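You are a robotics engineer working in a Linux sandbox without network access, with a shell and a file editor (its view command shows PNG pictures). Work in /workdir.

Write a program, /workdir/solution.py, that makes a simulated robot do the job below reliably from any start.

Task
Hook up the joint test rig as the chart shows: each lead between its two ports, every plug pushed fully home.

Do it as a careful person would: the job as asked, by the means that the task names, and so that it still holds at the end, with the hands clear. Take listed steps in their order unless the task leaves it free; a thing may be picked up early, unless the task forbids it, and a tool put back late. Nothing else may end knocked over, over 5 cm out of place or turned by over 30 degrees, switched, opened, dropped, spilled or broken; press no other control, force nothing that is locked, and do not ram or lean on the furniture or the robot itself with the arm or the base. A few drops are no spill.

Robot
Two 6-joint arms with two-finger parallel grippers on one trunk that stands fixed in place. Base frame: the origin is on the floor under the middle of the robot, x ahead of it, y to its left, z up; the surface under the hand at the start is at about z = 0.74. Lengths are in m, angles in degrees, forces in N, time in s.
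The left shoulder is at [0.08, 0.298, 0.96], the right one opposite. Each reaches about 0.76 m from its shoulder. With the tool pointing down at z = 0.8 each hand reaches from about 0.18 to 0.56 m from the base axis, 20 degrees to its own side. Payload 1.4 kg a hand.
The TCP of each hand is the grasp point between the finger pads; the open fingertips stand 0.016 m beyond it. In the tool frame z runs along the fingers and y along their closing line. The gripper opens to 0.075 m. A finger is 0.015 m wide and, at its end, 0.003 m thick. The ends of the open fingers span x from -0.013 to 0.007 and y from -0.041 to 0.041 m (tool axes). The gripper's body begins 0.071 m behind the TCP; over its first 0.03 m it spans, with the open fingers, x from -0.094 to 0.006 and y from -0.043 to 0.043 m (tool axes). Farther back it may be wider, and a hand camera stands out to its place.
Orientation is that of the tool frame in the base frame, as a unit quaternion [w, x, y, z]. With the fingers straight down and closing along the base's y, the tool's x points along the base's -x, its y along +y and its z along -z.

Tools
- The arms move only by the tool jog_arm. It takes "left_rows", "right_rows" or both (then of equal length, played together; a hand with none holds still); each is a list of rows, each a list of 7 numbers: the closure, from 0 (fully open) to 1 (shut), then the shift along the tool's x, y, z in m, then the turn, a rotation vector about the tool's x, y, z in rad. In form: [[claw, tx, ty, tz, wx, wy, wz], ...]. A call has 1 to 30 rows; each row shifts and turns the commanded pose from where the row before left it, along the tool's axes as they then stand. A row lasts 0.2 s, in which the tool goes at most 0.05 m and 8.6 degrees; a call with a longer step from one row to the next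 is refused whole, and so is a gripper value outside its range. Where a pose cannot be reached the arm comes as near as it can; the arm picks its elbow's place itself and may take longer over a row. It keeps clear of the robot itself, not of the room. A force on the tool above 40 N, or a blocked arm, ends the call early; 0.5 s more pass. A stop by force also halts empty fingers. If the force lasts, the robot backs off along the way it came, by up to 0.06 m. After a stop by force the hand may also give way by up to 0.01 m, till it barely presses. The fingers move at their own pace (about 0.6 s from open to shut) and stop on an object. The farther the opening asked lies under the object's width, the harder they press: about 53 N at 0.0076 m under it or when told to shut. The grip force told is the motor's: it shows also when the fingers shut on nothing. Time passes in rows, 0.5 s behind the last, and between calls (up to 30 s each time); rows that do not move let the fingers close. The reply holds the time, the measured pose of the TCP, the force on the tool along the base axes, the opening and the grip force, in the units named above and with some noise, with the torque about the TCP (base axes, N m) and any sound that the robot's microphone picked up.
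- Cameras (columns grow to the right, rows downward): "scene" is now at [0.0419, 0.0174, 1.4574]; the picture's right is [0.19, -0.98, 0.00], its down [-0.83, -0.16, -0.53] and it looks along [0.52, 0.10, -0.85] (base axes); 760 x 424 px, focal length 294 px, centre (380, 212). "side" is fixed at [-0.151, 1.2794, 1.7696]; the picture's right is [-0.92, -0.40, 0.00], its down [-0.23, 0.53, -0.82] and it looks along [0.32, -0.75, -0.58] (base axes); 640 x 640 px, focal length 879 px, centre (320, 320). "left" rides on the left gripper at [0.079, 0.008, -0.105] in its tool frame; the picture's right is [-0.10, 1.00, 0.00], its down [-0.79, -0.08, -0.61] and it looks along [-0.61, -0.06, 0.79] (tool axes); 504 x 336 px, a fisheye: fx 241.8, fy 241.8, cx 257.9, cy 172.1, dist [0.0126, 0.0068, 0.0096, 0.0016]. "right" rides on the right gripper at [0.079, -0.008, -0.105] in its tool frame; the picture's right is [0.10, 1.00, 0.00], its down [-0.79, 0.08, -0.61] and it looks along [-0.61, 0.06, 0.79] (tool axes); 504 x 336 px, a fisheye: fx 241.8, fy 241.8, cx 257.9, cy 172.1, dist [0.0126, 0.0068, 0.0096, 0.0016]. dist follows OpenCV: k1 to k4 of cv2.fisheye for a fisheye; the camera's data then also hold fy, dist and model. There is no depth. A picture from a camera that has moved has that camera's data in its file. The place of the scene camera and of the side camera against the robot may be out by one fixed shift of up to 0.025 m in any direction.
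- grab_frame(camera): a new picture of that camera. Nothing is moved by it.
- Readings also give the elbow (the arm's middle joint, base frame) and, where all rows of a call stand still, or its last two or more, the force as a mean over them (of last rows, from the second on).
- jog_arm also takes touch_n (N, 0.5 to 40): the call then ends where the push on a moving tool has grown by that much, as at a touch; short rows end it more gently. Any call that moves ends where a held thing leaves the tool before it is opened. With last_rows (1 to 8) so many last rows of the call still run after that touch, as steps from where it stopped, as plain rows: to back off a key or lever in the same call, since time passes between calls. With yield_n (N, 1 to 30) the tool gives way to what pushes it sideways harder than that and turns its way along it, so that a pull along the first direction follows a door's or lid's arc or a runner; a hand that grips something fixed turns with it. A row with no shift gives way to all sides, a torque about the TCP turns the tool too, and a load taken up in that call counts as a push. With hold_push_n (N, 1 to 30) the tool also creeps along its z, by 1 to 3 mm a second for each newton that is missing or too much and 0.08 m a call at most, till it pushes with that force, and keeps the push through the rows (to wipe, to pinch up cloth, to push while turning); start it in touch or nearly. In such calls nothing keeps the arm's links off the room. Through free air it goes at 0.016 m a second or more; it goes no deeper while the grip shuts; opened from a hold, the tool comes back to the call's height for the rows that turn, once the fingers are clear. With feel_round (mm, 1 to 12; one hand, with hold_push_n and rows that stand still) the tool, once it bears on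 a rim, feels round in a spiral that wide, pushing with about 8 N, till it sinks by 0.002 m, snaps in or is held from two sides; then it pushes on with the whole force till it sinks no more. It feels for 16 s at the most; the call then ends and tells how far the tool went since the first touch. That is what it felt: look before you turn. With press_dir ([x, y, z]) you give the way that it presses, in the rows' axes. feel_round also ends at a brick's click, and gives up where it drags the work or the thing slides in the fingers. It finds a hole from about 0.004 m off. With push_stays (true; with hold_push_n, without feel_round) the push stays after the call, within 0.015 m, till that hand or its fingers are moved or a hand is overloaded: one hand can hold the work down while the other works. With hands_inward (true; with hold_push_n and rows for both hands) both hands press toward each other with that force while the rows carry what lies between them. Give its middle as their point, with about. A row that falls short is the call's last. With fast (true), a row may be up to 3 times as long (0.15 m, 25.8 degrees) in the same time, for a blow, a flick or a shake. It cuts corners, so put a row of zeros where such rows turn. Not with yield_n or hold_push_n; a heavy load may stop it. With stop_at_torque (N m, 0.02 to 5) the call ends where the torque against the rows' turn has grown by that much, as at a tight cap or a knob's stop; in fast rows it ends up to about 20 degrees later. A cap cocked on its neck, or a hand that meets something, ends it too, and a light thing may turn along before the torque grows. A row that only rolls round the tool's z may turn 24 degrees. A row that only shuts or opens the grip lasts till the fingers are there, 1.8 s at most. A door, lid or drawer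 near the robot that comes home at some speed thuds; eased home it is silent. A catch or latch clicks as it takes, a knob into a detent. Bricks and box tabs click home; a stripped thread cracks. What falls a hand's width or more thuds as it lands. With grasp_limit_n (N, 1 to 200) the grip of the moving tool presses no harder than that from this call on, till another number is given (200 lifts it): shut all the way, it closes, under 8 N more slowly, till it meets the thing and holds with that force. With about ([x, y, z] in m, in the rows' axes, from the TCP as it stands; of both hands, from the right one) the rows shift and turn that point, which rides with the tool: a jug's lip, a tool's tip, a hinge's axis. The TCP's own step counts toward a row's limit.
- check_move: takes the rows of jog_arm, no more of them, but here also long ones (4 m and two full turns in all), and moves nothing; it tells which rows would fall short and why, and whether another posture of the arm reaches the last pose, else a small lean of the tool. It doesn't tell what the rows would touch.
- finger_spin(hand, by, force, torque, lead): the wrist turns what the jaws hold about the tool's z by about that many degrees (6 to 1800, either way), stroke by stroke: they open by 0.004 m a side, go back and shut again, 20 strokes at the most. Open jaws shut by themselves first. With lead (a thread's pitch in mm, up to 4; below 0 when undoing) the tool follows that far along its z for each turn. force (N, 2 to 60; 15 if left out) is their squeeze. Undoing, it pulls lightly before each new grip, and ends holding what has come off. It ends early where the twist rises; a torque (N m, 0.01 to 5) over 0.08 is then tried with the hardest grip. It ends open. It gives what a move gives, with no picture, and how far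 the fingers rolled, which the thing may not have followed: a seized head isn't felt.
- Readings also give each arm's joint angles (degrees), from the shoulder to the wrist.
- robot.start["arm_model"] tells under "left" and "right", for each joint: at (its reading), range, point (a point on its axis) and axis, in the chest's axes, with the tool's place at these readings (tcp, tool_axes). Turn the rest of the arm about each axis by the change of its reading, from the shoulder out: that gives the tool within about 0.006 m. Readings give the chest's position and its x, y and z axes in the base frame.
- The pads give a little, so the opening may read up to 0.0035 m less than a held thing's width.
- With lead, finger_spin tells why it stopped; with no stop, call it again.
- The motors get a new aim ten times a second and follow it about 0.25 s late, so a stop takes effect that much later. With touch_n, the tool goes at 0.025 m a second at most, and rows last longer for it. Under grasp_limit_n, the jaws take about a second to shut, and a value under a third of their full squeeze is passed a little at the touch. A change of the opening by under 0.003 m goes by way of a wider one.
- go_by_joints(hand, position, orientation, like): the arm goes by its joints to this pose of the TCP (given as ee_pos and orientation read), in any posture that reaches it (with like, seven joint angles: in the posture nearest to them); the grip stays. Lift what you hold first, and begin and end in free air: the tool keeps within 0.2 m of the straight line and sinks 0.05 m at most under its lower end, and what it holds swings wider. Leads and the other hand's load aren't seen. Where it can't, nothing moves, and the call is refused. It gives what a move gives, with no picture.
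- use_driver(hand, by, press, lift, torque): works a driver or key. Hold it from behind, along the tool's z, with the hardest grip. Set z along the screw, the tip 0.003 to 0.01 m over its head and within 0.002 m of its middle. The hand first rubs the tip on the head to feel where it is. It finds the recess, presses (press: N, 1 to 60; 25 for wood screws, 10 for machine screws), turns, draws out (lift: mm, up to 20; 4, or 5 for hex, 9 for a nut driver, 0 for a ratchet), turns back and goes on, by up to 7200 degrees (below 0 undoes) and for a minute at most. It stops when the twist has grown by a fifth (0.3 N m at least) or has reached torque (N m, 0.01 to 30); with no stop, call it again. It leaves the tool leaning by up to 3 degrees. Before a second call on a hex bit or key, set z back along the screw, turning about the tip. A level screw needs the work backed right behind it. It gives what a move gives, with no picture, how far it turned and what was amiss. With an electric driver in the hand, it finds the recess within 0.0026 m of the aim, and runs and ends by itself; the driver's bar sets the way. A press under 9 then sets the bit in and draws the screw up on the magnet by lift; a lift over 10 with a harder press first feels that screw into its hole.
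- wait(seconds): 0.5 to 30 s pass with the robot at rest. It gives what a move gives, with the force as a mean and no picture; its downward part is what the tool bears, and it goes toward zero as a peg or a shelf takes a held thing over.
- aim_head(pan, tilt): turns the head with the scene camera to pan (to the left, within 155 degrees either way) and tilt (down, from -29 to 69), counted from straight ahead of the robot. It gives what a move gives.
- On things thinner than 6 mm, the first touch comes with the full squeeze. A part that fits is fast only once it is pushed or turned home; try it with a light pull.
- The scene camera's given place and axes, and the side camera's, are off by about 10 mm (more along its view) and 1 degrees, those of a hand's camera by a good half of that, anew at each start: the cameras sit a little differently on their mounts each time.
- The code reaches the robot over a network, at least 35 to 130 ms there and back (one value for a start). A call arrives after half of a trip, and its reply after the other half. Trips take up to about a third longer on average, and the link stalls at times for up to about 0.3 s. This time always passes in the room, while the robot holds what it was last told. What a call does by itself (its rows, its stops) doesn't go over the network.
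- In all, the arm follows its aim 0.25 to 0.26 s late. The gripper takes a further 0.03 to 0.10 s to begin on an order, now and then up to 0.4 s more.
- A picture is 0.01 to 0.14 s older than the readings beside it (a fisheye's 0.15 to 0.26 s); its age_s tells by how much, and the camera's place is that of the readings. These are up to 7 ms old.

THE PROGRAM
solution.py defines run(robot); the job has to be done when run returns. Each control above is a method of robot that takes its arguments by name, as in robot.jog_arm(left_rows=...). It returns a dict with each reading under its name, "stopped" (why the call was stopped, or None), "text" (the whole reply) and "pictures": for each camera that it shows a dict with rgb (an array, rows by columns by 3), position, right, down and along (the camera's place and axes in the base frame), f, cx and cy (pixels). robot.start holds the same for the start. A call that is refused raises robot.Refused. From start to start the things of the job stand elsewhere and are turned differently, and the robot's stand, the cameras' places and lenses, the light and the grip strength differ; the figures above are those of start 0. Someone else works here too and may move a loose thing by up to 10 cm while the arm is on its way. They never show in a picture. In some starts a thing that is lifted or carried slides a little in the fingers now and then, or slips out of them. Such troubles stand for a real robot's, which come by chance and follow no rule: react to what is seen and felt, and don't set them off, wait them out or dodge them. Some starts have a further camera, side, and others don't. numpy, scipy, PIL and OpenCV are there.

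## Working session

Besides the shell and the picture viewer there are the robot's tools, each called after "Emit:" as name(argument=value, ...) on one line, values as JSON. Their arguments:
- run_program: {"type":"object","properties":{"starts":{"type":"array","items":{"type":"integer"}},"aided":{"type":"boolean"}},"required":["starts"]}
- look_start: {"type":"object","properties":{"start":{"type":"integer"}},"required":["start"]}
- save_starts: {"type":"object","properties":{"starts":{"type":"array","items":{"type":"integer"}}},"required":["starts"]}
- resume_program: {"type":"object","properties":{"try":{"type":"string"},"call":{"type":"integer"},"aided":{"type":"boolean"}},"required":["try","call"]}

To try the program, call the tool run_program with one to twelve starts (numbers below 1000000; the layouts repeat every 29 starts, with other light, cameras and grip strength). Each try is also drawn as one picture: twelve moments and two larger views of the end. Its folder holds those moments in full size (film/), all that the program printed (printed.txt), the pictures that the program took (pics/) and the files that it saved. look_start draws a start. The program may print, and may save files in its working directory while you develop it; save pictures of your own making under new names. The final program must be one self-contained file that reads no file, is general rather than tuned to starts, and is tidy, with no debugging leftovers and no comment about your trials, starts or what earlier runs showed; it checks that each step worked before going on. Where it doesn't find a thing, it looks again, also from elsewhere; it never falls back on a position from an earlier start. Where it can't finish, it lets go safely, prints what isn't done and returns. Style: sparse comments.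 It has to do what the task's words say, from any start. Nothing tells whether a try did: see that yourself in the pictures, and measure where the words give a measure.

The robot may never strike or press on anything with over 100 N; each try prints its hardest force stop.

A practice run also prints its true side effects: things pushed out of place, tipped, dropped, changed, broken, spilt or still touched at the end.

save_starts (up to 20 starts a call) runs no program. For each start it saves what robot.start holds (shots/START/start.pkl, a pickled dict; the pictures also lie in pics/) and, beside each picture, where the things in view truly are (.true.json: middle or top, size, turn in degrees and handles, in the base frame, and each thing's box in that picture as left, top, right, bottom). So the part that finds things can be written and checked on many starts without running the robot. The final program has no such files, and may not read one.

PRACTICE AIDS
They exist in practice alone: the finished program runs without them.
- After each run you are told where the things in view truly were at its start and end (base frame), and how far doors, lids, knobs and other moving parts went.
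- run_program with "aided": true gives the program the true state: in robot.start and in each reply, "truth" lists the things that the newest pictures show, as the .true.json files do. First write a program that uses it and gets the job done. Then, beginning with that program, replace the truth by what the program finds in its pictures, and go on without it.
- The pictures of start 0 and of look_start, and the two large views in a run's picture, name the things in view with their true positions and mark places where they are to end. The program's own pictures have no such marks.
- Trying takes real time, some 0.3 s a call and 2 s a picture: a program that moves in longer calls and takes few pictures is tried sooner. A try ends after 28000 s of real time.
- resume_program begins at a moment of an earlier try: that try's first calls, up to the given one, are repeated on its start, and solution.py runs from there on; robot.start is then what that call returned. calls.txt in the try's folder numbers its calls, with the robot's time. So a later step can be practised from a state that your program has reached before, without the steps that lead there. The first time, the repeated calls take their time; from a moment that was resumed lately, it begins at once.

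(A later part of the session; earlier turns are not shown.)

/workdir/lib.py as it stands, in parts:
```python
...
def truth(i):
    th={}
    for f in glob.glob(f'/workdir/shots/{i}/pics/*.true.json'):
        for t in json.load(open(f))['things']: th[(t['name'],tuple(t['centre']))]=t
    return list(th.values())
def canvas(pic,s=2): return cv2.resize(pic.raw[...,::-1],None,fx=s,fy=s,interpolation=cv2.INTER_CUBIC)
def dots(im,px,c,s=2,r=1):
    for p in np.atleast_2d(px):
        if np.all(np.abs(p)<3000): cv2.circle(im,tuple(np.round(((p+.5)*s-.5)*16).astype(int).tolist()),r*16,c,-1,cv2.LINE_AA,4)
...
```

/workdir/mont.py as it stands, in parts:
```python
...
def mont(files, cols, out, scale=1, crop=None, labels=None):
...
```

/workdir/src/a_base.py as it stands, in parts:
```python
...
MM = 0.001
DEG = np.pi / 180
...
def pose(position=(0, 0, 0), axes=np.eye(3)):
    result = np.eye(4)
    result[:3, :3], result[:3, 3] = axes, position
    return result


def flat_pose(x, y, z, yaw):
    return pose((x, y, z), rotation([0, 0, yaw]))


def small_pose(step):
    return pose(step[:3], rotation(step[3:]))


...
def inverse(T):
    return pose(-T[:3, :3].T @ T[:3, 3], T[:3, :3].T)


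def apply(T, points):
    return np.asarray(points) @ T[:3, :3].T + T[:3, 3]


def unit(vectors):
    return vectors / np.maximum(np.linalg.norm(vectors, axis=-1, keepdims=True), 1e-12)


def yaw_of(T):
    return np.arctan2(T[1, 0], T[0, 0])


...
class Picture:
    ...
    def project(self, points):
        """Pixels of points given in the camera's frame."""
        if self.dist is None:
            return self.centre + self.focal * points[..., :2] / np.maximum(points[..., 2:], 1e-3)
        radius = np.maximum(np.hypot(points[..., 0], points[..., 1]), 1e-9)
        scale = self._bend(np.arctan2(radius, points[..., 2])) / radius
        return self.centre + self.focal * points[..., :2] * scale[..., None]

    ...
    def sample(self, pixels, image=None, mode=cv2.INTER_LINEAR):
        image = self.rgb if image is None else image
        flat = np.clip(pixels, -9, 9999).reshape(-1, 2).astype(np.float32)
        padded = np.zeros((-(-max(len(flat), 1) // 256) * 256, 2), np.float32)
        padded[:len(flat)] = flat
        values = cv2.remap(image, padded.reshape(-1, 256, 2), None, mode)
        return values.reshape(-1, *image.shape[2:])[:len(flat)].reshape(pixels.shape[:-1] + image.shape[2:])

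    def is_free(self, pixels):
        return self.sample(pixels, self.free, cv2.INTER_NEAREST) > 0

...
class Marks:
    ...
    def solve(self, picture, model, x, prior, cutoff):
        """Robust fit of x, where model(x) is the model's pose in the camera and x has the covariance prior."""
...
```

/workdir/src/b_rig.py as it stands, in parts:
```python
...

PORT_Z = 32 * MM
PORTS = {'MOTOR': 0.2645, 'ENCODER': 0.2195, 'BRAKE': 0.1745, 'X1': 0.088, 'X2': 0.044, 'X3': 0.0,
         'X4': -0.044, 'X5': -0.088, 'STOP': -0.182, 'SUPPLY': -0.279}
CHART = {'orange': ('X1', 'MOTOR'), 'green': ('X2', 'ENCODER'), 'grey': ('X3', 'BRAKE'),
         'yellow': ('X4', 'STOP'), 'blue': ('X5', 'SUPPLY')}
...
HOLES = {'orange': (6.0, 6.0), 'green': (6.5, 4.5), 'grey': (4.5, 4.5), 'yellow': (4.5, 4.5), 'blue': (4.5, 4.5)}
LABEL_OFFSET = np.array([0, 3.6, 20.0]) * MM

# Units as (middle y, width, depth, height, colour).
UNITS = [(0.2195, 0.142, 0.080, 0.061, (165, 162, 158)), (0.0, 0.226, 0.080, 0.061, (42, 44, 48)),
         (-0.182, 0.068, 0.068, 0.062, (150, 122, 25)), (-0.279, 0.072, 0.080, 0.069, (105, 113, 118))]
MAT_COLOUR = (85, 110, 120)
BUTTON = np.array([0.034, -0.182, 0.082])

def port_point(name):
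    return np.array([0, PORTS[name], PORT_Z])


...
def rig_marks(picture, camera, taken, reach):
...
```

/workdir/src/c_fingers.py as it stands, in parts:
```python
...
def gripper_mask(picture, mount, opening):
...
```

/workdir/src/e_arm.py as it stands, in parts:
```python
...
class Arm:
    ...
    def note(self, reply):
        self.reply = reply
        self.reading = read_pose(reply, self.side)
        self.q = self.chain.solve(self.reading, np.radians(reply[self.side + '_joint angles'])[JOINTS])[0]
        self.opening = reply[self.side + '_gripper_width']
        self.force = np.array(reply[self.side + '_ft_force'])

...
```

View /workdir/start0/pics/000_scene.png

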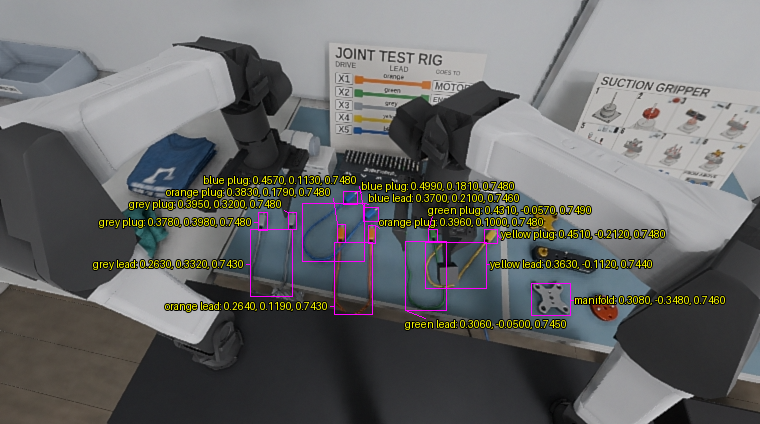

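```bash
cd /workdir; cat mont.py; cat > t5.py <<'E'
from lib import *
i=int(sys.argv[1]); side=sys.argv[2]
log=pickle.load(open(f'runs/007_start{i}/log.pkl','rb'))
ims=[]
for s in log['shots']:
    if s[0]!=side: continue
    pic=Picture(s[1]['pictures'][side]); im=canvas(pic,1); ims.append(im)
mont(ims,3,'v/a.png') if False else None
rows=[np.hstack(ims[k:k+3]+[np.zeros_like(ims[0])]*(3-len(ims[k:k+3]))) for k in range(0,len(ims),3)]
cv2.imwrite('v/a.png',np.vstack(rows))
E
python t5.py 5 left
```

```text
import sys, cv2, numpy as np
def mont(files, cols, out, scale=1, crop=None, labels=None):
    ims=[]
    for i,f in enumerate(files):
        im=cv2.imread(f) if isinstance(f,str) else f
        if crop: im=im[crop[1]:crop[3],crop[0]:crop[2]]
        im=cv2.resize(im,None,fx=scale,fy=scale,interpolation=cv2.INTER_CUBIC if scale>1 else cv2.INTER_AREA)
        if labels: cv2.putText(im,str(labels[i]),(3,15),0,0.55,(0,255,255),2)
        ims.append(im)
    h=max(i.shape[0] for i in ims); w=max(i.shape[1] for i in ims)
    rows=(len(ims)+cols-1)//cols
    M=np.zeros((rows*h,cols*w,3),np.uint8)
    for i,im in enumerate(ims):
        M[i//cols*h:i//cols*h+im.shape[0], i%cols*w:i%cols*w+im.shape[1]]=im
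    cv2.imwrite(out,M)
```

View /workdir/v/a.png

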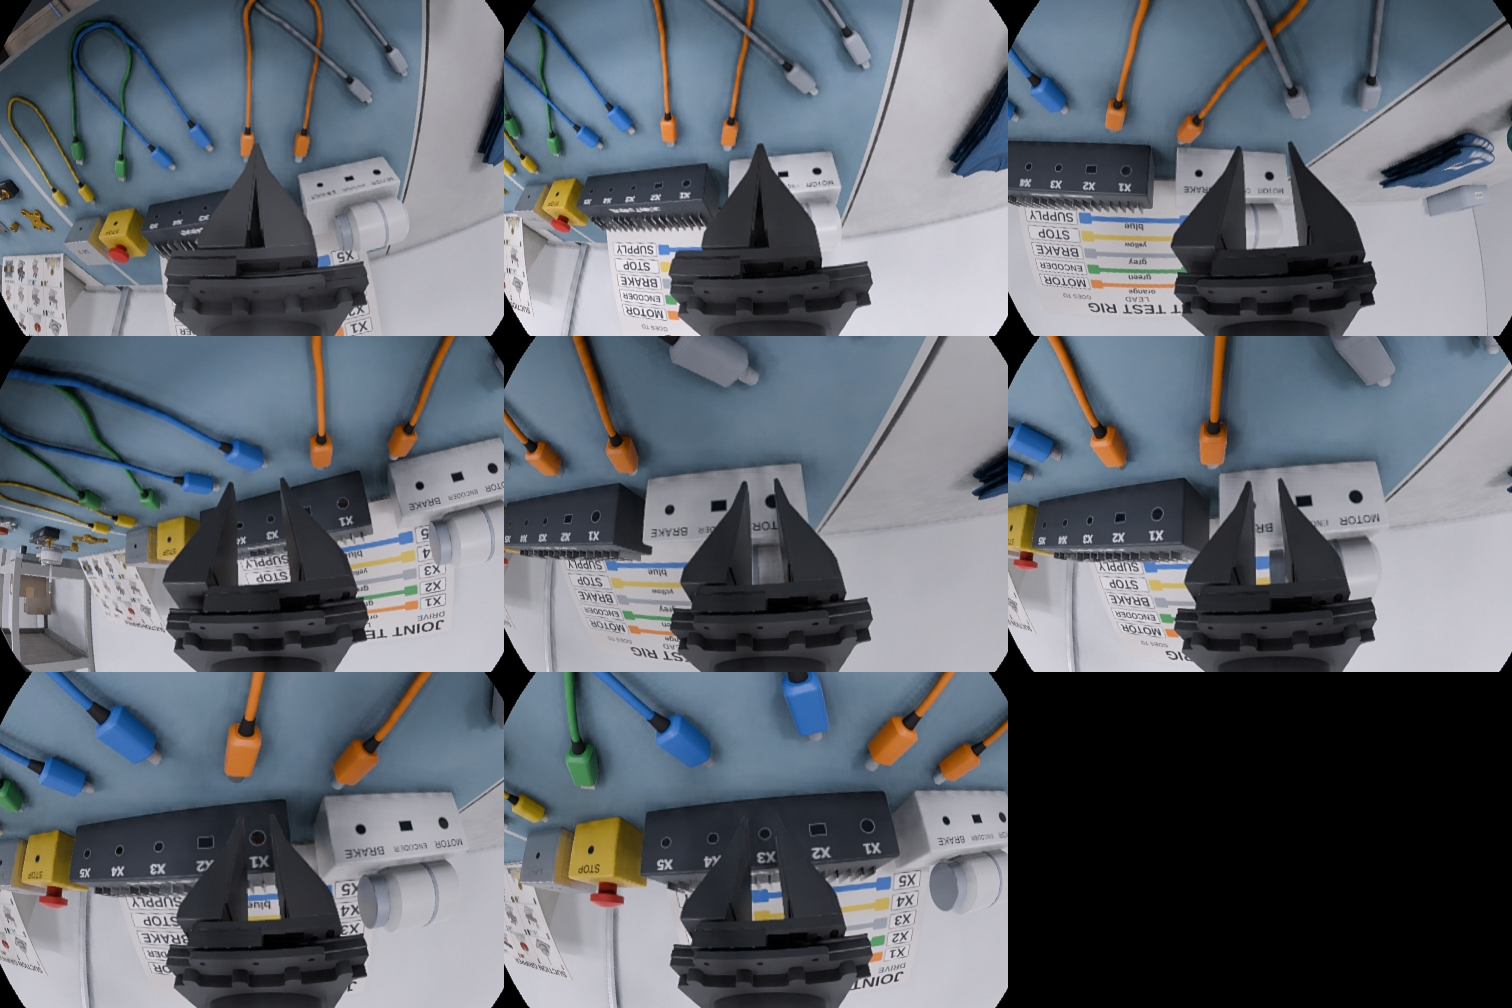

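```bash
cd /workdir; cat > ba.py <<'E'
from lib import *
import lib
from scipy.optimize import least_squares
from scipy.sparse import lil_matrix
G=globals()
views=[]
for i in (0,5,6,9,16,28):
    log=pickle.load(open(f'runs/007_start{i}/log.pkl','rb'))
    for k,s in enumerate(log['shots']):
        side=s[0]; pic=Picture(s[1]['pictures'][side]); op=s[2][side+'_gripper_width']
        pic.free &= 1-cv2.dilate(gripper_mask(pic,s[5],op),np.ones((5,5),np.uint8))
        if s[7]>0: views.append([i,k,pic,s[6]])
names=list(PORTS)
# params: per unit: x0, yl, yr, depth, height ; per port y,z ; label offs x? y z
def getP():
    p=[]
    for y,w,d,h,_ in UNITS: p+=[0,y+w/2,y-w/2,d,h]
    for n in names: p+=[PORTS[n],PORT_Z]
    p+=list(LABEL_OFFSET[1:])
    return np.array(p)
P0=getP(); unit_of=lambda y:int(np.argmin([abs(y-u[0])-u[1]/2 for u in UNITS]))
def slopes(pt):
    S=np.zeros((3,len(P0))); u=unit_of(pt[1]); y,w,d,h,_=UNITS[u]
    for j,n in enumerate(names):
        if np.linalg.norm(pt-port_point(n))<1e-6: S[0,5*u]=1;S[1,20+2*j]=1;S[2,21+2*j]=1; return S
        if np.linalg.norm(pt-port_point(n)-LABEL_OFFSET)<1e-6: S[0,5*u]=1;S[1,20+2*j]=1;S[1,-2]=1;S[2,21+2*j]=1;S[2,-1]=1; return S
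    S[0,5*u]=1; S[0,5*u+3]=pt[0]/d; f=(pt[1]-y+w/2)/w; S[1,5*u+1]=f; S[1,5*u+2]=1-f; S[2,5*u+4]=pt[2]/h
    return S
def ba(views,verbose=True):
    M=[rig_marks(v[2],v[3],(),4) for v in views]; S=[np.array([slopes(p) for p in m.points]) for m in M]
    dp=np.zeros(len(P0)); xs=np.zeros((len(views),6))
    pri=np.full(len(P0),1/(10*MM)); pri[5]=1e6; pri[20+2*names.index('X3')]=1e6; pri[20+2*names.index('X1')]=1e6; pri[20+2*names.index('X5')]=1e6
    for it,cut in enumerate((6,6,4,4,3,3,2,2,2)):
        H=np.diag(pri**2); g=pri**2*dp; back=[]
        for k,(v,m,s) in enumerate(zip(views,M,S)):
            def err(x,d):
                return np.sum((v[2].project(apply(inverse(v[3]@small_pose(x)),m.points+s@d))-m.pixels)*m.normals,1)
            e=err(xs[k],dp); A=np.column_stack([(err(xs[k]+st,dp)-e)/1e-5 for st in 1e-5*np.eye(6)])
            T=inverse(v[3]@small_pose(xs[k])); pts=m.points+s@dp
            D=np.column_stack([(np.sum((v[2].project(apply(T,pts+st))-m.pixels)*m.normals,1)-e)/1e-5 for st in 1e-5*np.eye(3)])
            B=np.einsum('nc,ncp->np',D,s); w=np.clip(1-(e/cut)**2,0,1)**2/m.sigmas**2
            Hc=A.T@(A*w[:,None])+np.diag(1/np.array([.02]*3+[.05]*3)**2); Hcp=A.T@(B*w[:,None]); gc=A.T@(w*e); Hi=np.linalg.inv(Hc)
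            H+=B.T@(B*w[:,None])-Hcp.T@Hi@Hcp; g+=B.T@(w*e)-Hcp.T@Hi@gc; back.append((Hi,Hcp,gc))
        st=-np.linalg.solve(H,g); dp+=st
        for k,(Hi,Hcp,gc) in enumerate(back): xs[k]-=Hi@(gc+Hcp@st)
    return P0+dp,np.sqrt(np.diag(np.linalg.inv(H))),xs
P,sd,xs=ba(views)
print((P[:20].reshape(4,5)*1e3)); print(sd[:20].reshape(4,5)*1e3); print(P[20:40].reshape(10,2).T*1e3, P[40:]*1e3)
for i in (0,5,6,9,16,28):
    P,sd,xs=ba([v for v in views if v[0]==i]); print(i,P[[0,10,15]]*1e3,P[20:40:2]*1e3,P[21:40:2]*1e3)
E
python ba.py
```

```text
[[   0.15  291.16  147.98   79.46   62.3 ]
 [  -0.    113.61 -113.62   80.76   61.6 ]
 [   0.39 -147.22 -214.33   66.61   62.4 ]
 [   1.46 -241.62 -320.64   75.75   68.01]]
[[0.13 0.42 0.16 1.34 0.42]
 [0.   0.13 0.18 0.92 0.21]
 [0.15 0.21 0.33 0.62 0.33]
 [0.27 0.38 0.64 2.14 0.45]]
[[ 264.95  219.98  174.95   88.     44.06   -0.    -43.95  -88.   -180.42 -281.98]
 [  32.86   32.99   33.05   33.3    33.37   33.45   33.54   33.62   33.51   33.26]] [ 3.5  20.19]
0 [0.24 0.44 1.75] [ 264.98  220.09  174.99   88.     44.09   -0.    -43.88  -88.   -180.44 -282.46] [32.79 32.92 33.05 33.29 33.4  33.47 33.6  33.67 33.57 33.24]
5 [0.16 0.38 1.78] [ 265.42  220.3   175.1    88.     44.03   -0.    -44.01  -88.   -180.3  -281.69] [33.03 33.17 33.18 33.42 33.5  33.55 33.65 33.69 33.54 33.18]
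6 [0.16 0.05 1.63] [ 264.98  219.99  175.03   88.     44.06   -0.    -43.93  -88.   -180.12 -282.02] [33.19 33.25 33.29 33.39 33.45 33.5  33.55 33.6  33.61 33.05]
9 [0.02 0.67 1.21] [ 264.27  219.5   174.63   88.     44.09    0.    -43.93  -88.   -180.81 -282.3 ] [32.42 32.59 32.72 33.09 33.21 33.37 33.46 33.62 33.42 33.48]
16 [0.28 0.35 0.49] [ 264.9   219.94  174.94   88.     44.08    0.    -43.94  -88.   -180.46 -281.2 ] [32.86 32.96 33.   33.32 33.33 33.42 33.48 33.55 33.45 33.58]
28 [0.1  0.4  1.23] [ 265.08  220.07  175.02   88.     44.03    0.    -44.05  -88.   -180.38 -281.45] [32.74 32.87 32.92 33.2  33.27 33.35 33.44 33.55 33.42 33.35]
```

```bash
cd /workdir; python - <<'E'
s=open('src/b_rig.py').read()
s=s.replace("PORT_Z = 32 * MM","PORT_Z = 33 * MM")
s=s.replace("'MOTOR': 0.2645, 'ENCODER': 0.2195, 'BRAKE': 0.1745","'MOTOR': 0.265, 'ENCODER': 0.22, 'BRAKE': 0.175").replace("'STOP': -0.182, 'SUPPLY': -0.279","'STOP': -0.18, 'SUPPLY': -0.28")
s=s.replace("(0.2195, 0.142, 0.080, 0.061,","(0.22, 0.143, 0.080, 0.062,").replace("(0.0, 0.226, 0.080, 0.061,","(0.0, 0.227, 0.080, 0.0615,").replace("(-0.182, 0.068, 0.068, 0.062,","(-0.18, 0.067, 0.067, 0.062,").replace("(-0.279, 0.072, 0.080, 0.069,","(-0.28, 0.079, 0.078, 0.068,")
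s=s.replace("[0.034, -0.182, 0.082]","[0.034, -0.18, 0.082]").replace("[0, 3.6, 20.0]","[0, 3.5, 20.2]")
open('src/b_rig.py','w').write(s)
E
cat >> ba.py <<'E'
E
sed -i 's/^P,sd,xs=ba(views)/P,sd,xs=ba(views)\nfor v,x in zip(views,xs): v[3]=v[3]@small_pose(x)\nP,sd,xs=ba(views)/' ba.py; python ba.py; python t5.py 5 right
```

```text
[[   0.12  291.2   147.97   79.22   62.12]
 [  -0.    113.61 -113.61   80.72   61.58]
 [   0.51 -147.27 -212.57   66.55   62.17]
 [   1.14 -241.51 -320.36   79.53   67.99]]
[[0.13 0.41 0.16 1.2  0.39]
 [0.   0.13 0.18 0.94 0.19]
 [0.15 0.2  0.29 0.65 0.3 ]
 [0.28 0.37 0.63 1.67 0.45]]
[[ 264.96  219.98  174.96   88.     44.06   -0.    -43.95  -88.   -180.53 -281.65]
 [  32.89   33.02   33.08   33.34   33.41   33.5    33.59   33.68   33.52   33.49]] [ 3.5  20.19]
0 [0.24 0.5  1.67] [ 264.95  220.08  174.99   88.     44.09   -0.    -43.87  -88.   -180.47 -282.35] [32.81 32.94 33.06 33.3  33.41 33.47 33.6  33.67 33.55 33.27]
5 [0.16 0.46 1.84] [ 265.45  220.33  175.12   88.     44.03   -0.    -44.    -88.   -180.35 -281.76] [33.07 33.21 33.22 33.45 33.53 33.58 33.67 33.7  33.52 33.15]
6 [0.13 0.26 1.66] [ 265.07  220.04  175.06   88.     44.06   -0.    -43.93  -88.   -180.3  -282.06] [33.23 33.29 33.33 33.44 33.5  33.56 33.61 33.65 33.6  33.14]
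9 [-0.01  0.83  1.02] [ 264.32  219.53  174.65   88.     44.1     0.    -43.93  -88.   -180.96 -282.13] [32.45 32.63 32.77 33.13 33.27 33.42 33.53 33.7  33.44 33.67]
16 [0.18 0.55 0.19] [ 264.99  220.    174.97   88.     44.04   -0.    -43.94  -88.   -180.58 -280.69] [32.93 33.02 33.06 33.4  33.39 33.5  33.57 33.65 33.5  33.89]
28 [0.09 0.43 0.86] [ 265.1   220.08  175.03   88.     44.03    0.    -44.05  -88.   -180.38 -281.04] [32.78 32.91 32.96 33.24 33.31 33.39 33.47 33.59 33.46 33.56]
```

View /workdir/v/a.png

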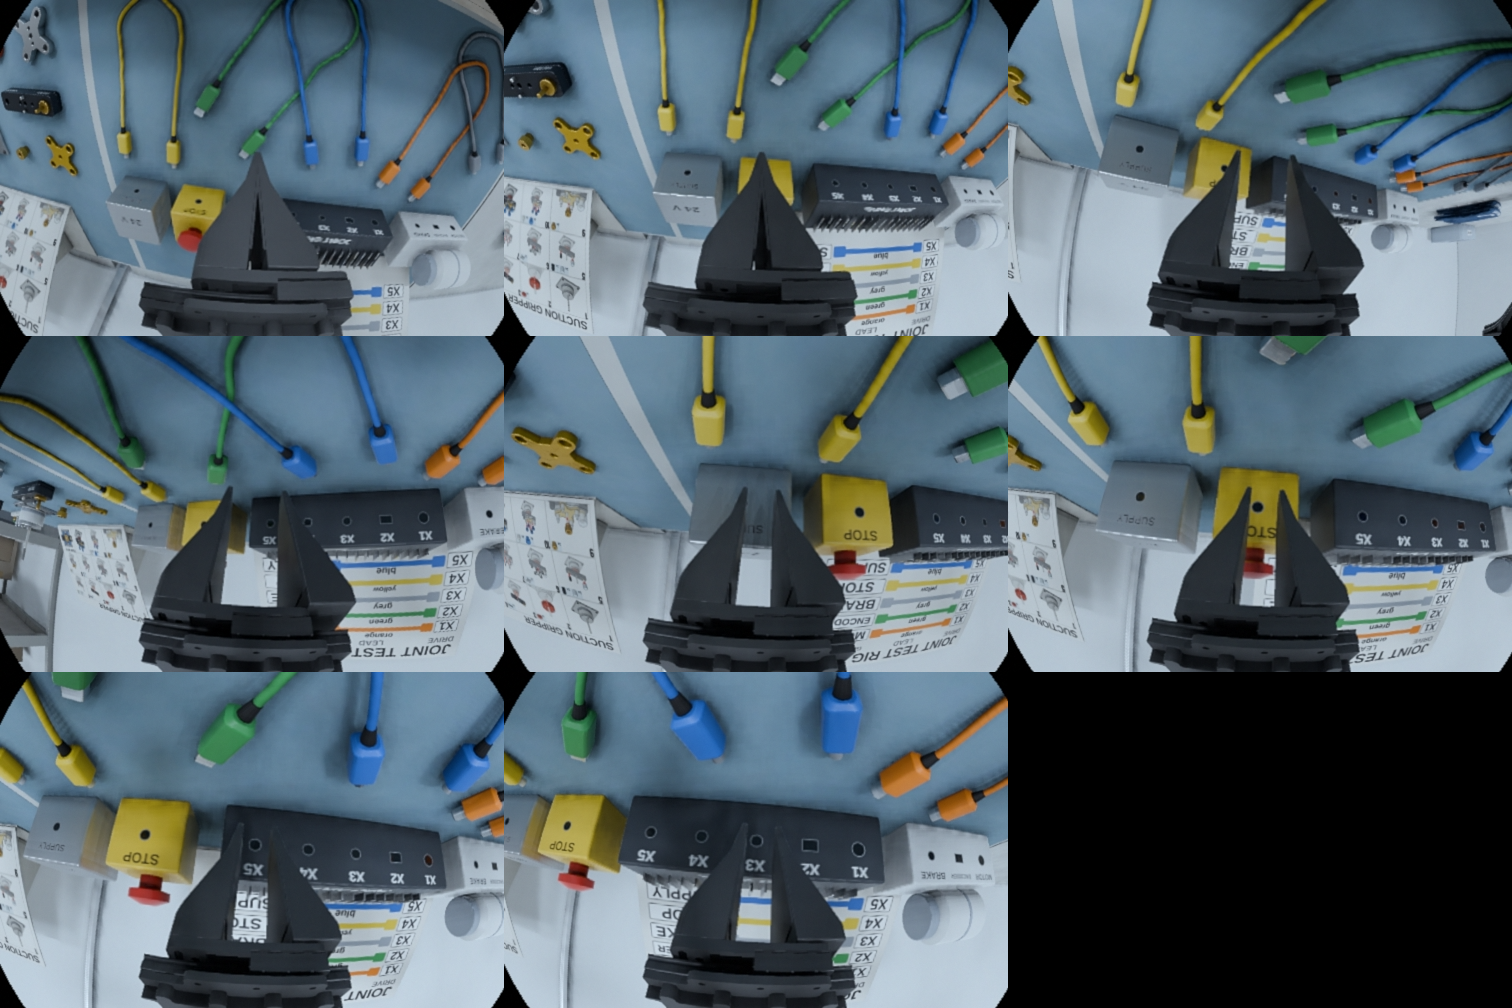

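```bash
cd /workdir; python - <<'E'
s=open('src/b_rig.py').read()
s=s.replace("PORT_Z = 33 * MM","PORT_Z = 33.3 * MM").replace("'STOP': -0.18, 'SUPPLY': -0.28}","'STOP': -0.1802, 'SUPPLY': -0.281}").replace("(-0.28, 0.079","(-0.2805, 0.079").replace("(-0.18, 0.067, 0.067","(-0.18, 0.066, 0.066")
open('src/b_rig.py','w').write(s)
E
cat >> lib.py <<'E'
def views007(starts=(0,5,6,9,16,28)):
    for i in starts:
        log=pickle.load(open(f'/workdir/runs/007_start{i}/log.pkl','rb'))
        for k,s in enumerate(log['shots']):
            side=s[0]; pic=Picture(s[1]['pictures'][side]); op=s[2][side+'_gripper_width']
            pic.free &= 1-cv2.dilate(gripper_mask(pic,s[5],op),np.ones((5,5),np.uint8))
            pic.camera,pic.support,pic.truth,pic.rec=s[6],s[7],s[1]['truth'],s
            yield i,k,pic
E
cat > t6.py <<'E'
from lib import *
ims=[]
x,y=np.meshgrid(np.arange(20,-340,-1.)*MM,np.arange(480,-400,-1.)*MM,indexing='ij')
pts=np.stack([x,y,0*x+.008],-1)
for i,k,pic in views007((0,6,16)):
    if k in (0,8):
        px=pic.project(apply(inverse(pic.camera),pts)); im=pic.sample(px)*pic.is_free(px)[...,None]
        ims.append(im[...,::-1].astype(np.uint8))
mont(ims,2,'v/a.png')
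print(pic.truth[:3] if isinstance(pic.truth,list) else pic.truth)
E
python t6.py
```

```text
[{'name': 'orange lead', 'centre': [0.321, 0.241, 0.745], 'corners': [[0.38, 0.164, 0.748], [0.424, 0.212, 0.75], [0.268, 0.296, 0.742], [0.247, 0.246, 0.743]], 'top_z': 0.751}, {'name': 'orange plug', 'centre': [0.449, 0.195, 0.749], 'size': [0.017, 0.017, 0.044], 'yaw': -124.0, 'tilt': 87, 'foot_top_z': [0.739, 0.758]}, {'name': 'orange plug', 'centre': [0.407, 0.149, 0.748], 'size': [0.017, 0.017, 0.044], 'yaw': -119.0, 'tilt': 90, 'foot_top_z': [0.74, 0.757]}]
```

View /workdir/v/a.png

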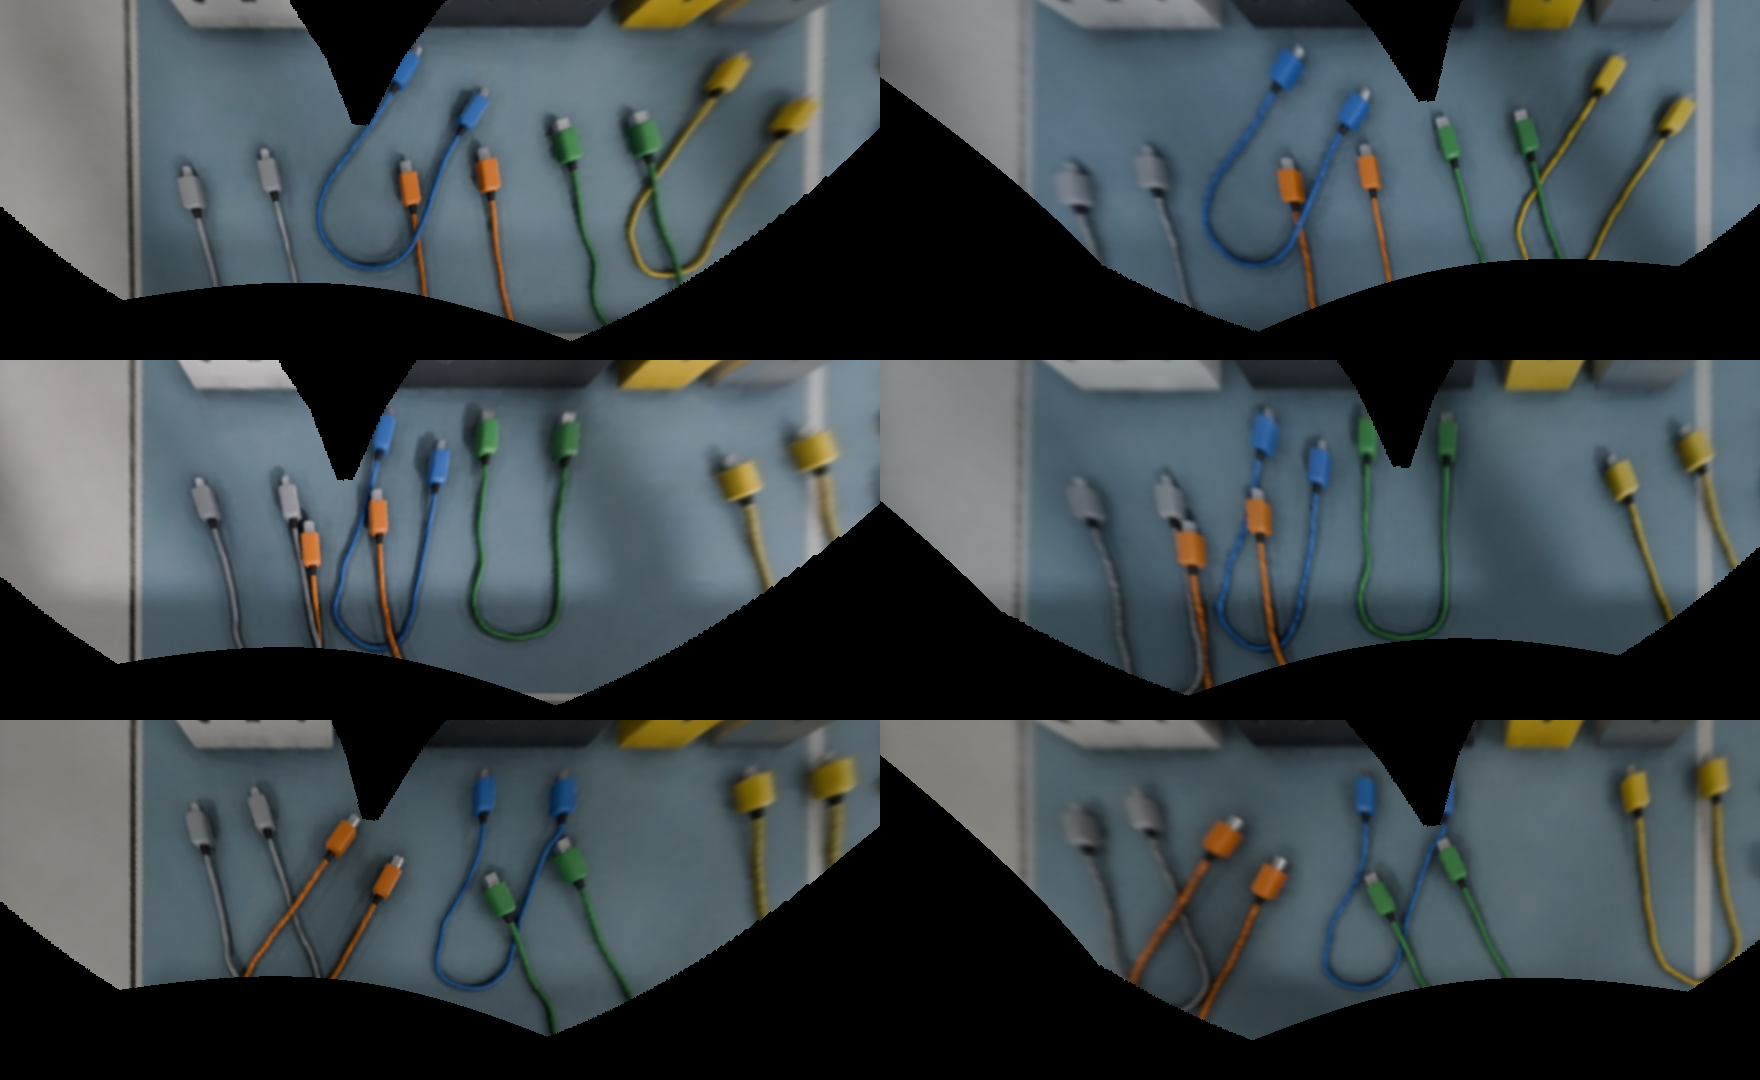

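```bash
cd /workdir; cat > t6.py <<'E'
from lib import *
x,y=np.meshgrid(np.arange(-10,-260,-2.)*MM,np.arange(380,-280,-2.)*MM,indexing='ij')
pts=np.stack([x,y,0*x+.008],-1)
H=np.zeros((700,900))
for i,k,pic in views007():
    px=pic.project(apply(inverse(pic.camera),pts)); ok=pic.is_free(px)
    L=np.log(pic.sample(px)[ok]+8); c=np.column_stack([L[:,0]-L[:,1],L[:,2]-L[:,1]]); m=np.median(c,0)
    if k in(0,8): print(i,k,np.median(pic.sample(px)[ok],0),m)
    c-=m
    H+=np.histogram2d(c[:,1],c[:,0],bins=(700,900),range=((-2.5,1),(-2,2.5)))[0]
im=cv2.applyColorMap(np.clip(np.log1p(cv2.GaussianBlur(H,(0,0),1.5)*5)*45,0,255).astype(np.uint8),cv2.COLORMAP_JET)
for a in np.arange(-2,2.5,.5): cv2.putText(im,str(a),(int((a+2)*200),690),0,.5,(255,255,255)); cv2.line(im,(int((a+2)*200),0),(int((a+2)*200),700),(90,90,90))
for a in np.arange(-2.5,1,.5): cv2.putText(im,str(a),(0,int((a+2.5)*200)),0,.5,(255,255,255)); cv2.line(im,(0,int((a+2.5)*200)),(900,int((a+2.5)*200)),(90,90,90))
cv2.imwrite('v/a.png',im)
E
python t6.py
```

```text
0 0 [ 90.12 108.56 117.48] [-0.17  0.07]
0 8 [ 77.83  98.52 112.03] [-0.22  0.12]
5 0 [ 87.84 107.47 123.99] [-0.19  0.14]
5 8 [ 81.43 108.38 128.05] [-0.27  0.16]
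6 0 [ 93.5  111.91 122.26] [-0.16  0.09]
6 8 [ 74.12  93.97 104.89] [-0.22  0.1 ]
9 0 [79.89 92.99 98.11] [-0.14  0.05]
9 8 [ 78.    94.24 100.98] [-0.18  0.07]
16 0 [74.91 90.24 96.82] [-0.17  0.07]
16 8 [76.44 91.29 98.05] [-0.17  0.06]
28 0 [107.32 123.82 128.91] [-0.13  0.04]
28 8 [102.74 118.82 121.94] [-0.14  0.03]
```

View /workdir/v/a.png

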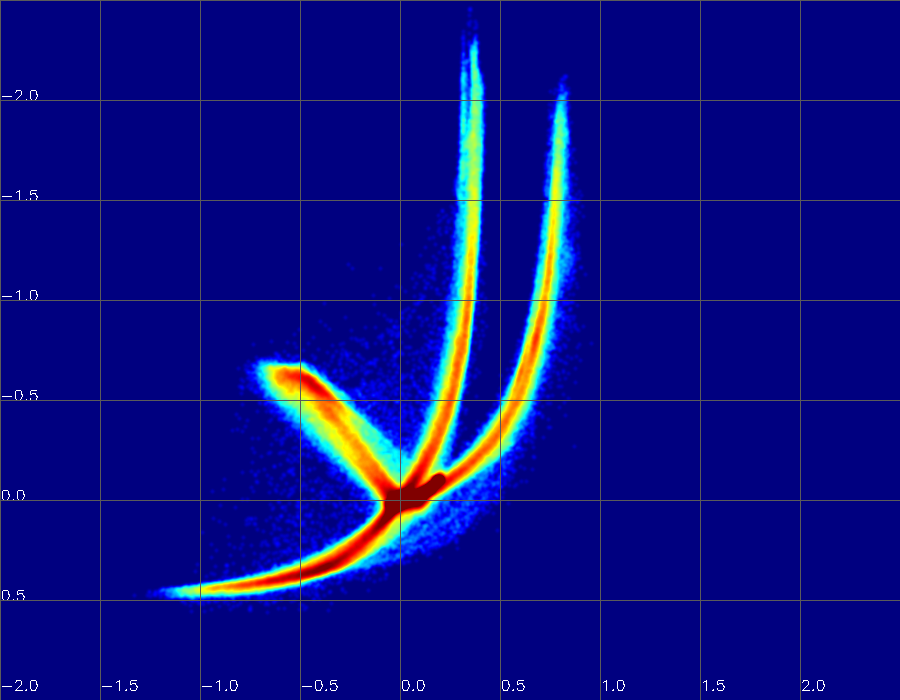

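```bash
cd /workdir; cat > src/d_plugs.py <<'E'


# ---------------------------------------------------------------- plugs and cables
# Plug frame: origin in the middle of the body's front face, x along the nose, z up.

BODY_LENGTH, HALF_WIDTH, NOSE_LENGTH, RELIEF_LENGTH = 32 * MM, 8.5 * MM, 12 * MM, 10 * MM
LEAD_COLOURS = {'orange': (190, 108, 26), 'green': (48, 110, 62), 'grey': (128, 132, 141),
                'yellow': (170, 146, 28), 'blue': (40, 100, 166)}
BODY = np.array([(x, a * (HALF_WIDTH - inset - cut_y), b * (HALF_WIDTH - inset - cut_z))
                 for x, inset in ((0, 1.2 * MM), (-1.5 * MM, 0), (-29 * MM, 0), (-BODY_LENGTH, 2.5 * MM))
                 for a in (1, -1) for b in (1, -1) for cut_y, cut_z in ((0, 1.8 * MM), (1.8 * MM, 0))])
MAT_POINTS = np.array([(x, y, 0) for x in np.arange(-0.28, -0.01, 0.006) for y in np.arange(-0.28, 0.38, 0.006)])


def chroma(rgb):
    rgb = np.asarray(rgb, np.float32)
    return np.stack([rgb[..., 0] - rgb[..., 1], rgb[..., 2] - rgb[..., 1]], -1) / (rgb.sum(-1, keepdims=True) + 30)


def sort_colours(picture):
    """Gives the picture a map for each lead's colour and one for black, all judged against the mat."""
    pixels = picture.project(apply(inverse(picture.camera), MAT_POINTS))
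    seen = picture.sample(pixels)[picture.is_free(pixels)]
    mat = np.array(MAT_COLOUR, np.float32)
    if len(seen) > 30:
        likely = np.linalg.norm(chroma(seen) - chroma(mat), axis=1) < 0.07
        mat = np.median(seen[likely], axis=0) if likely.sum() > 20 else mat
    balanced = picture.rgb * (np.array(MAT_COLOUR, np.float32) / mat)
    tint = chroma(balanced) - chroma(MAT_COLOUR)
    bright = balanced.mean(2) / np.mean(MAT_COLOUR)
    picture.maps = {'black': np.clip((0.65 - balanced.max(2) / max(MAT_COLOUR)) / 0.25, 0, 1)}
    for colour, rgb in LEAD_COLOURS.items():
        way = chroma(rgb) - chroma(MAT_COLOUR)
        share = tint @ way / (way @ way)
        aside = np.linalg.norm(tint - share[..., None] * way, axis=2)
        if colour == 'grey':
            match = np.clip(3 - share, 0, 1) * np.clip(2 - aside / 0.03, 0, 1) * np.clip((bright - 0.45) / 0.2, 0, 1)
        else:
            match = np.clip(2 - aside / (0.02 + 0.06 * np.abs(share)), 0, 1)
        picture.maps[colour] = (np.clip(2 * share - 0.4, 0, 1) * match).astype(np.float32)


def plug_outline(eye, spacing=2 * MM):
    """Points and directions round the body's silhouette, seen from eye (in the plug's frame)."""
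    view = unit(BODY.mean(0) - eye)
    across = unit(np.cross(view, [0.3, 0.5, 0.8]))
    rays = BODY - eye
    flat = np.column_stack([rays @ across, rays @ np.cross(view, across)]) / (rays @ view)[:, None]
    corners = BODY[cv2.convexHull((1e3 * flat).astype(np.float32), clockwise=False, returnPoints=False)[:, 0]]
    sides = np.roll(corners, -1, axis=0) - corners
    lengths = np.linalg.norm(np.cross(sides, view), axis=1)
    ends = np.cumsum(lengths)
    along = np.arange(spacing / 2, ends[-1], spacing)
    index = np.searchsorted(ends, along)
    return corners[index] + sides[index] * (1 - (ends[index] - along) / lengths[index])[:, None], unit(sides[index])


def score_plug(picture, colour, plugs):
    """How much like a plug the picture is at each of several like poses (in the rig frame); about 1 at best."""
    views = inverse(picture.camera) @ plugs
    eye = inverse(views[0])[:3, 3]
    points, ways = plug_outline(eye, 3 * MM)
    outward = unit(np.cross(ways, points - eye))
    margin = max(1.5 * MM, 1.5 * np.linalg.norm(eye) / picture.focal[0])
    core = np.array([(x, 0, 3 * MM) for x in (-6 * MM, -12 * MM, -18 * MM, -24 * MM)])
    tail = np.array([(-BODY_LENGTH - x * MM, 0, 0) for x in (4, 6, 8)])
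    shown = (points[:, 0] < -2 * MM) | (np.abs(points[:, 1]) > 5 * MM) | (colour != 'grey')

    def mean_of(name, places):
        pixels = picture.project(places @ np.swapaxes(views[:, :3, :3], 1, 2) + views[:, None, :3, 3])
        free = picture.is_free(pixels)
        return (picture.sample(pixels, picture.maps[name]) * free).sum(1) / np.maximum(free.sum(1), 0.6 * len(places))

    inside = mean_of(colour, np.vstack([points - margin * outward, core, core]))
    outside = mean_of(colour, (points + margin * outward)[shown])
    return 0.75 * (inside - outside) + 0.25 * mean_of('black', tail) * np.minimum(2 * inside, 1)


def seek_plug(picture, colour, middle):
    """The best lying plug of this colour with its body near middle: (score, pose)."""
    def best_of(middle, yaws, shifts):
        found = []
        for yaw in yaws:
            plugs = np.tile(flat_pose(*middle[:2], HALF_WIDTH, yaw) @ pose((BODY_LENGTH / 2, 0, 0)), (len(shifts) ** 2, 1, 1))
            plugs[:, :2, 3] += list(itertools.product(shifts, repeat=2))
            scores = score_plug(picture, colour, plugs)
            found.append((scores.max(), plugs[np.argmax(scores)]))
        return max(found, key=lambda item: item[0])

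    _, plug = best_of(middle, np.arange(0, 360, 15) * DEG, np.array([0, -3, 3, -6, 6, -9, 9]) * MM)
    return best_of(body_middle(plug), yaw_of(plug) + np.arange(-12, 13, 3) * DEG, np.array([0, -1, 1, -2, 2, -3, 3]) * MM)


def body_middle(plug):
    return apply(plug, [-BODY_LENGTH / 2, 0, 0])


def table_grid(spacing):
    x, y = np.meshgrid(np.arange(-0.36, 0, spacing), np.arange(-0.42, 0.54, spacing), indexing='ij')
    return np.stack([x, y, np.full_like(x, HALF_WIDTH)], -1)


def find_plugs(picture, colour):
    """All lying plugs of a colour that the picture shows, as (score, pose), the best first."""
    grid = table_grid(2 * MM)
    pixels = picture.project(apply(inverse(picture.camera), grid))
    seen = picture.sample(pixels, picture.maps[colour]) * picture.is_free(pixels)
    blobs = cv2.GaussianBlur(seen, (0, 0), 3) - 0.7 * cv2.GaussianBlur(seen, (0, 0), 9)
    peaks = np.argwhere((blobs == cv2.dilate(blobs, np.ones((9, 9)))) & (blobs > 0.3))
    found = []
    for row, column in sorted(peaks, key=lambda peak: -blobs[tuple(peak)])[:8]:
        found.append(seek_plug(picture, colour, grid[row, column]))
    plugs = []
    for score, plug in sorted(found, key=lambda item: -item[0]):
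        if score > 0.3 and all(np.linalg.norm(body_middle(plug) - body_middle(p)) > 16 * MM for _, p in plugs):
            plugs.append((score, plug))
    return plugs
E
sed -i 's/^MAT_COLOUR = .*/MAT_COLOUR = (86, 105, 115)/' src/b_rig.py
cat >> lib.py <<'E'
def draw_plug(im,pic,plug,s=2,c=(255,0,255),cam=None):
    T=inverse(pic.camera if cam is None else cam)@plug; p,w=plug_outline(inverse(T)[:3,3])
    dots(im,pic.project(apply(T,p)),c,s); dots(im,pic.project(apply(T,[[0,0,0],[.006,0,0],[.012,0,0]])),(0,255,255),s)
E
cat > t7.py <<'E'
from lib import *
ims=[]
for i,k,pic in views007([int(a) for a in sys.argv[1].split(',')]):
    if k not in [int(a) for a in sys.argv[2].split(',')]: continue
    t=time.time(); sort_colours(pic); im=canvas(pic,1.6)
    for c in CHART:
        for sc,p in find_plugs(pic,c):
            draw_plug(im,pic,p,1.6); px=pic.project(apply(inverse(pic.camera),p[:3,3]))*1.6
            cv2.putText(im,f'{c[:3]} {sc:.2f}',(int(px[0])-20,int(px[1])+25),0,.45,(255,255,255))
    print(time.time()-t); ims.append(im)
mont(ims,2,'v/a.png')
E
python t7.py 6 0,8,2,3
```

```text
3.9686903953552246
2.2497105598449707
3.7955517768859863
4.1715989112854
```

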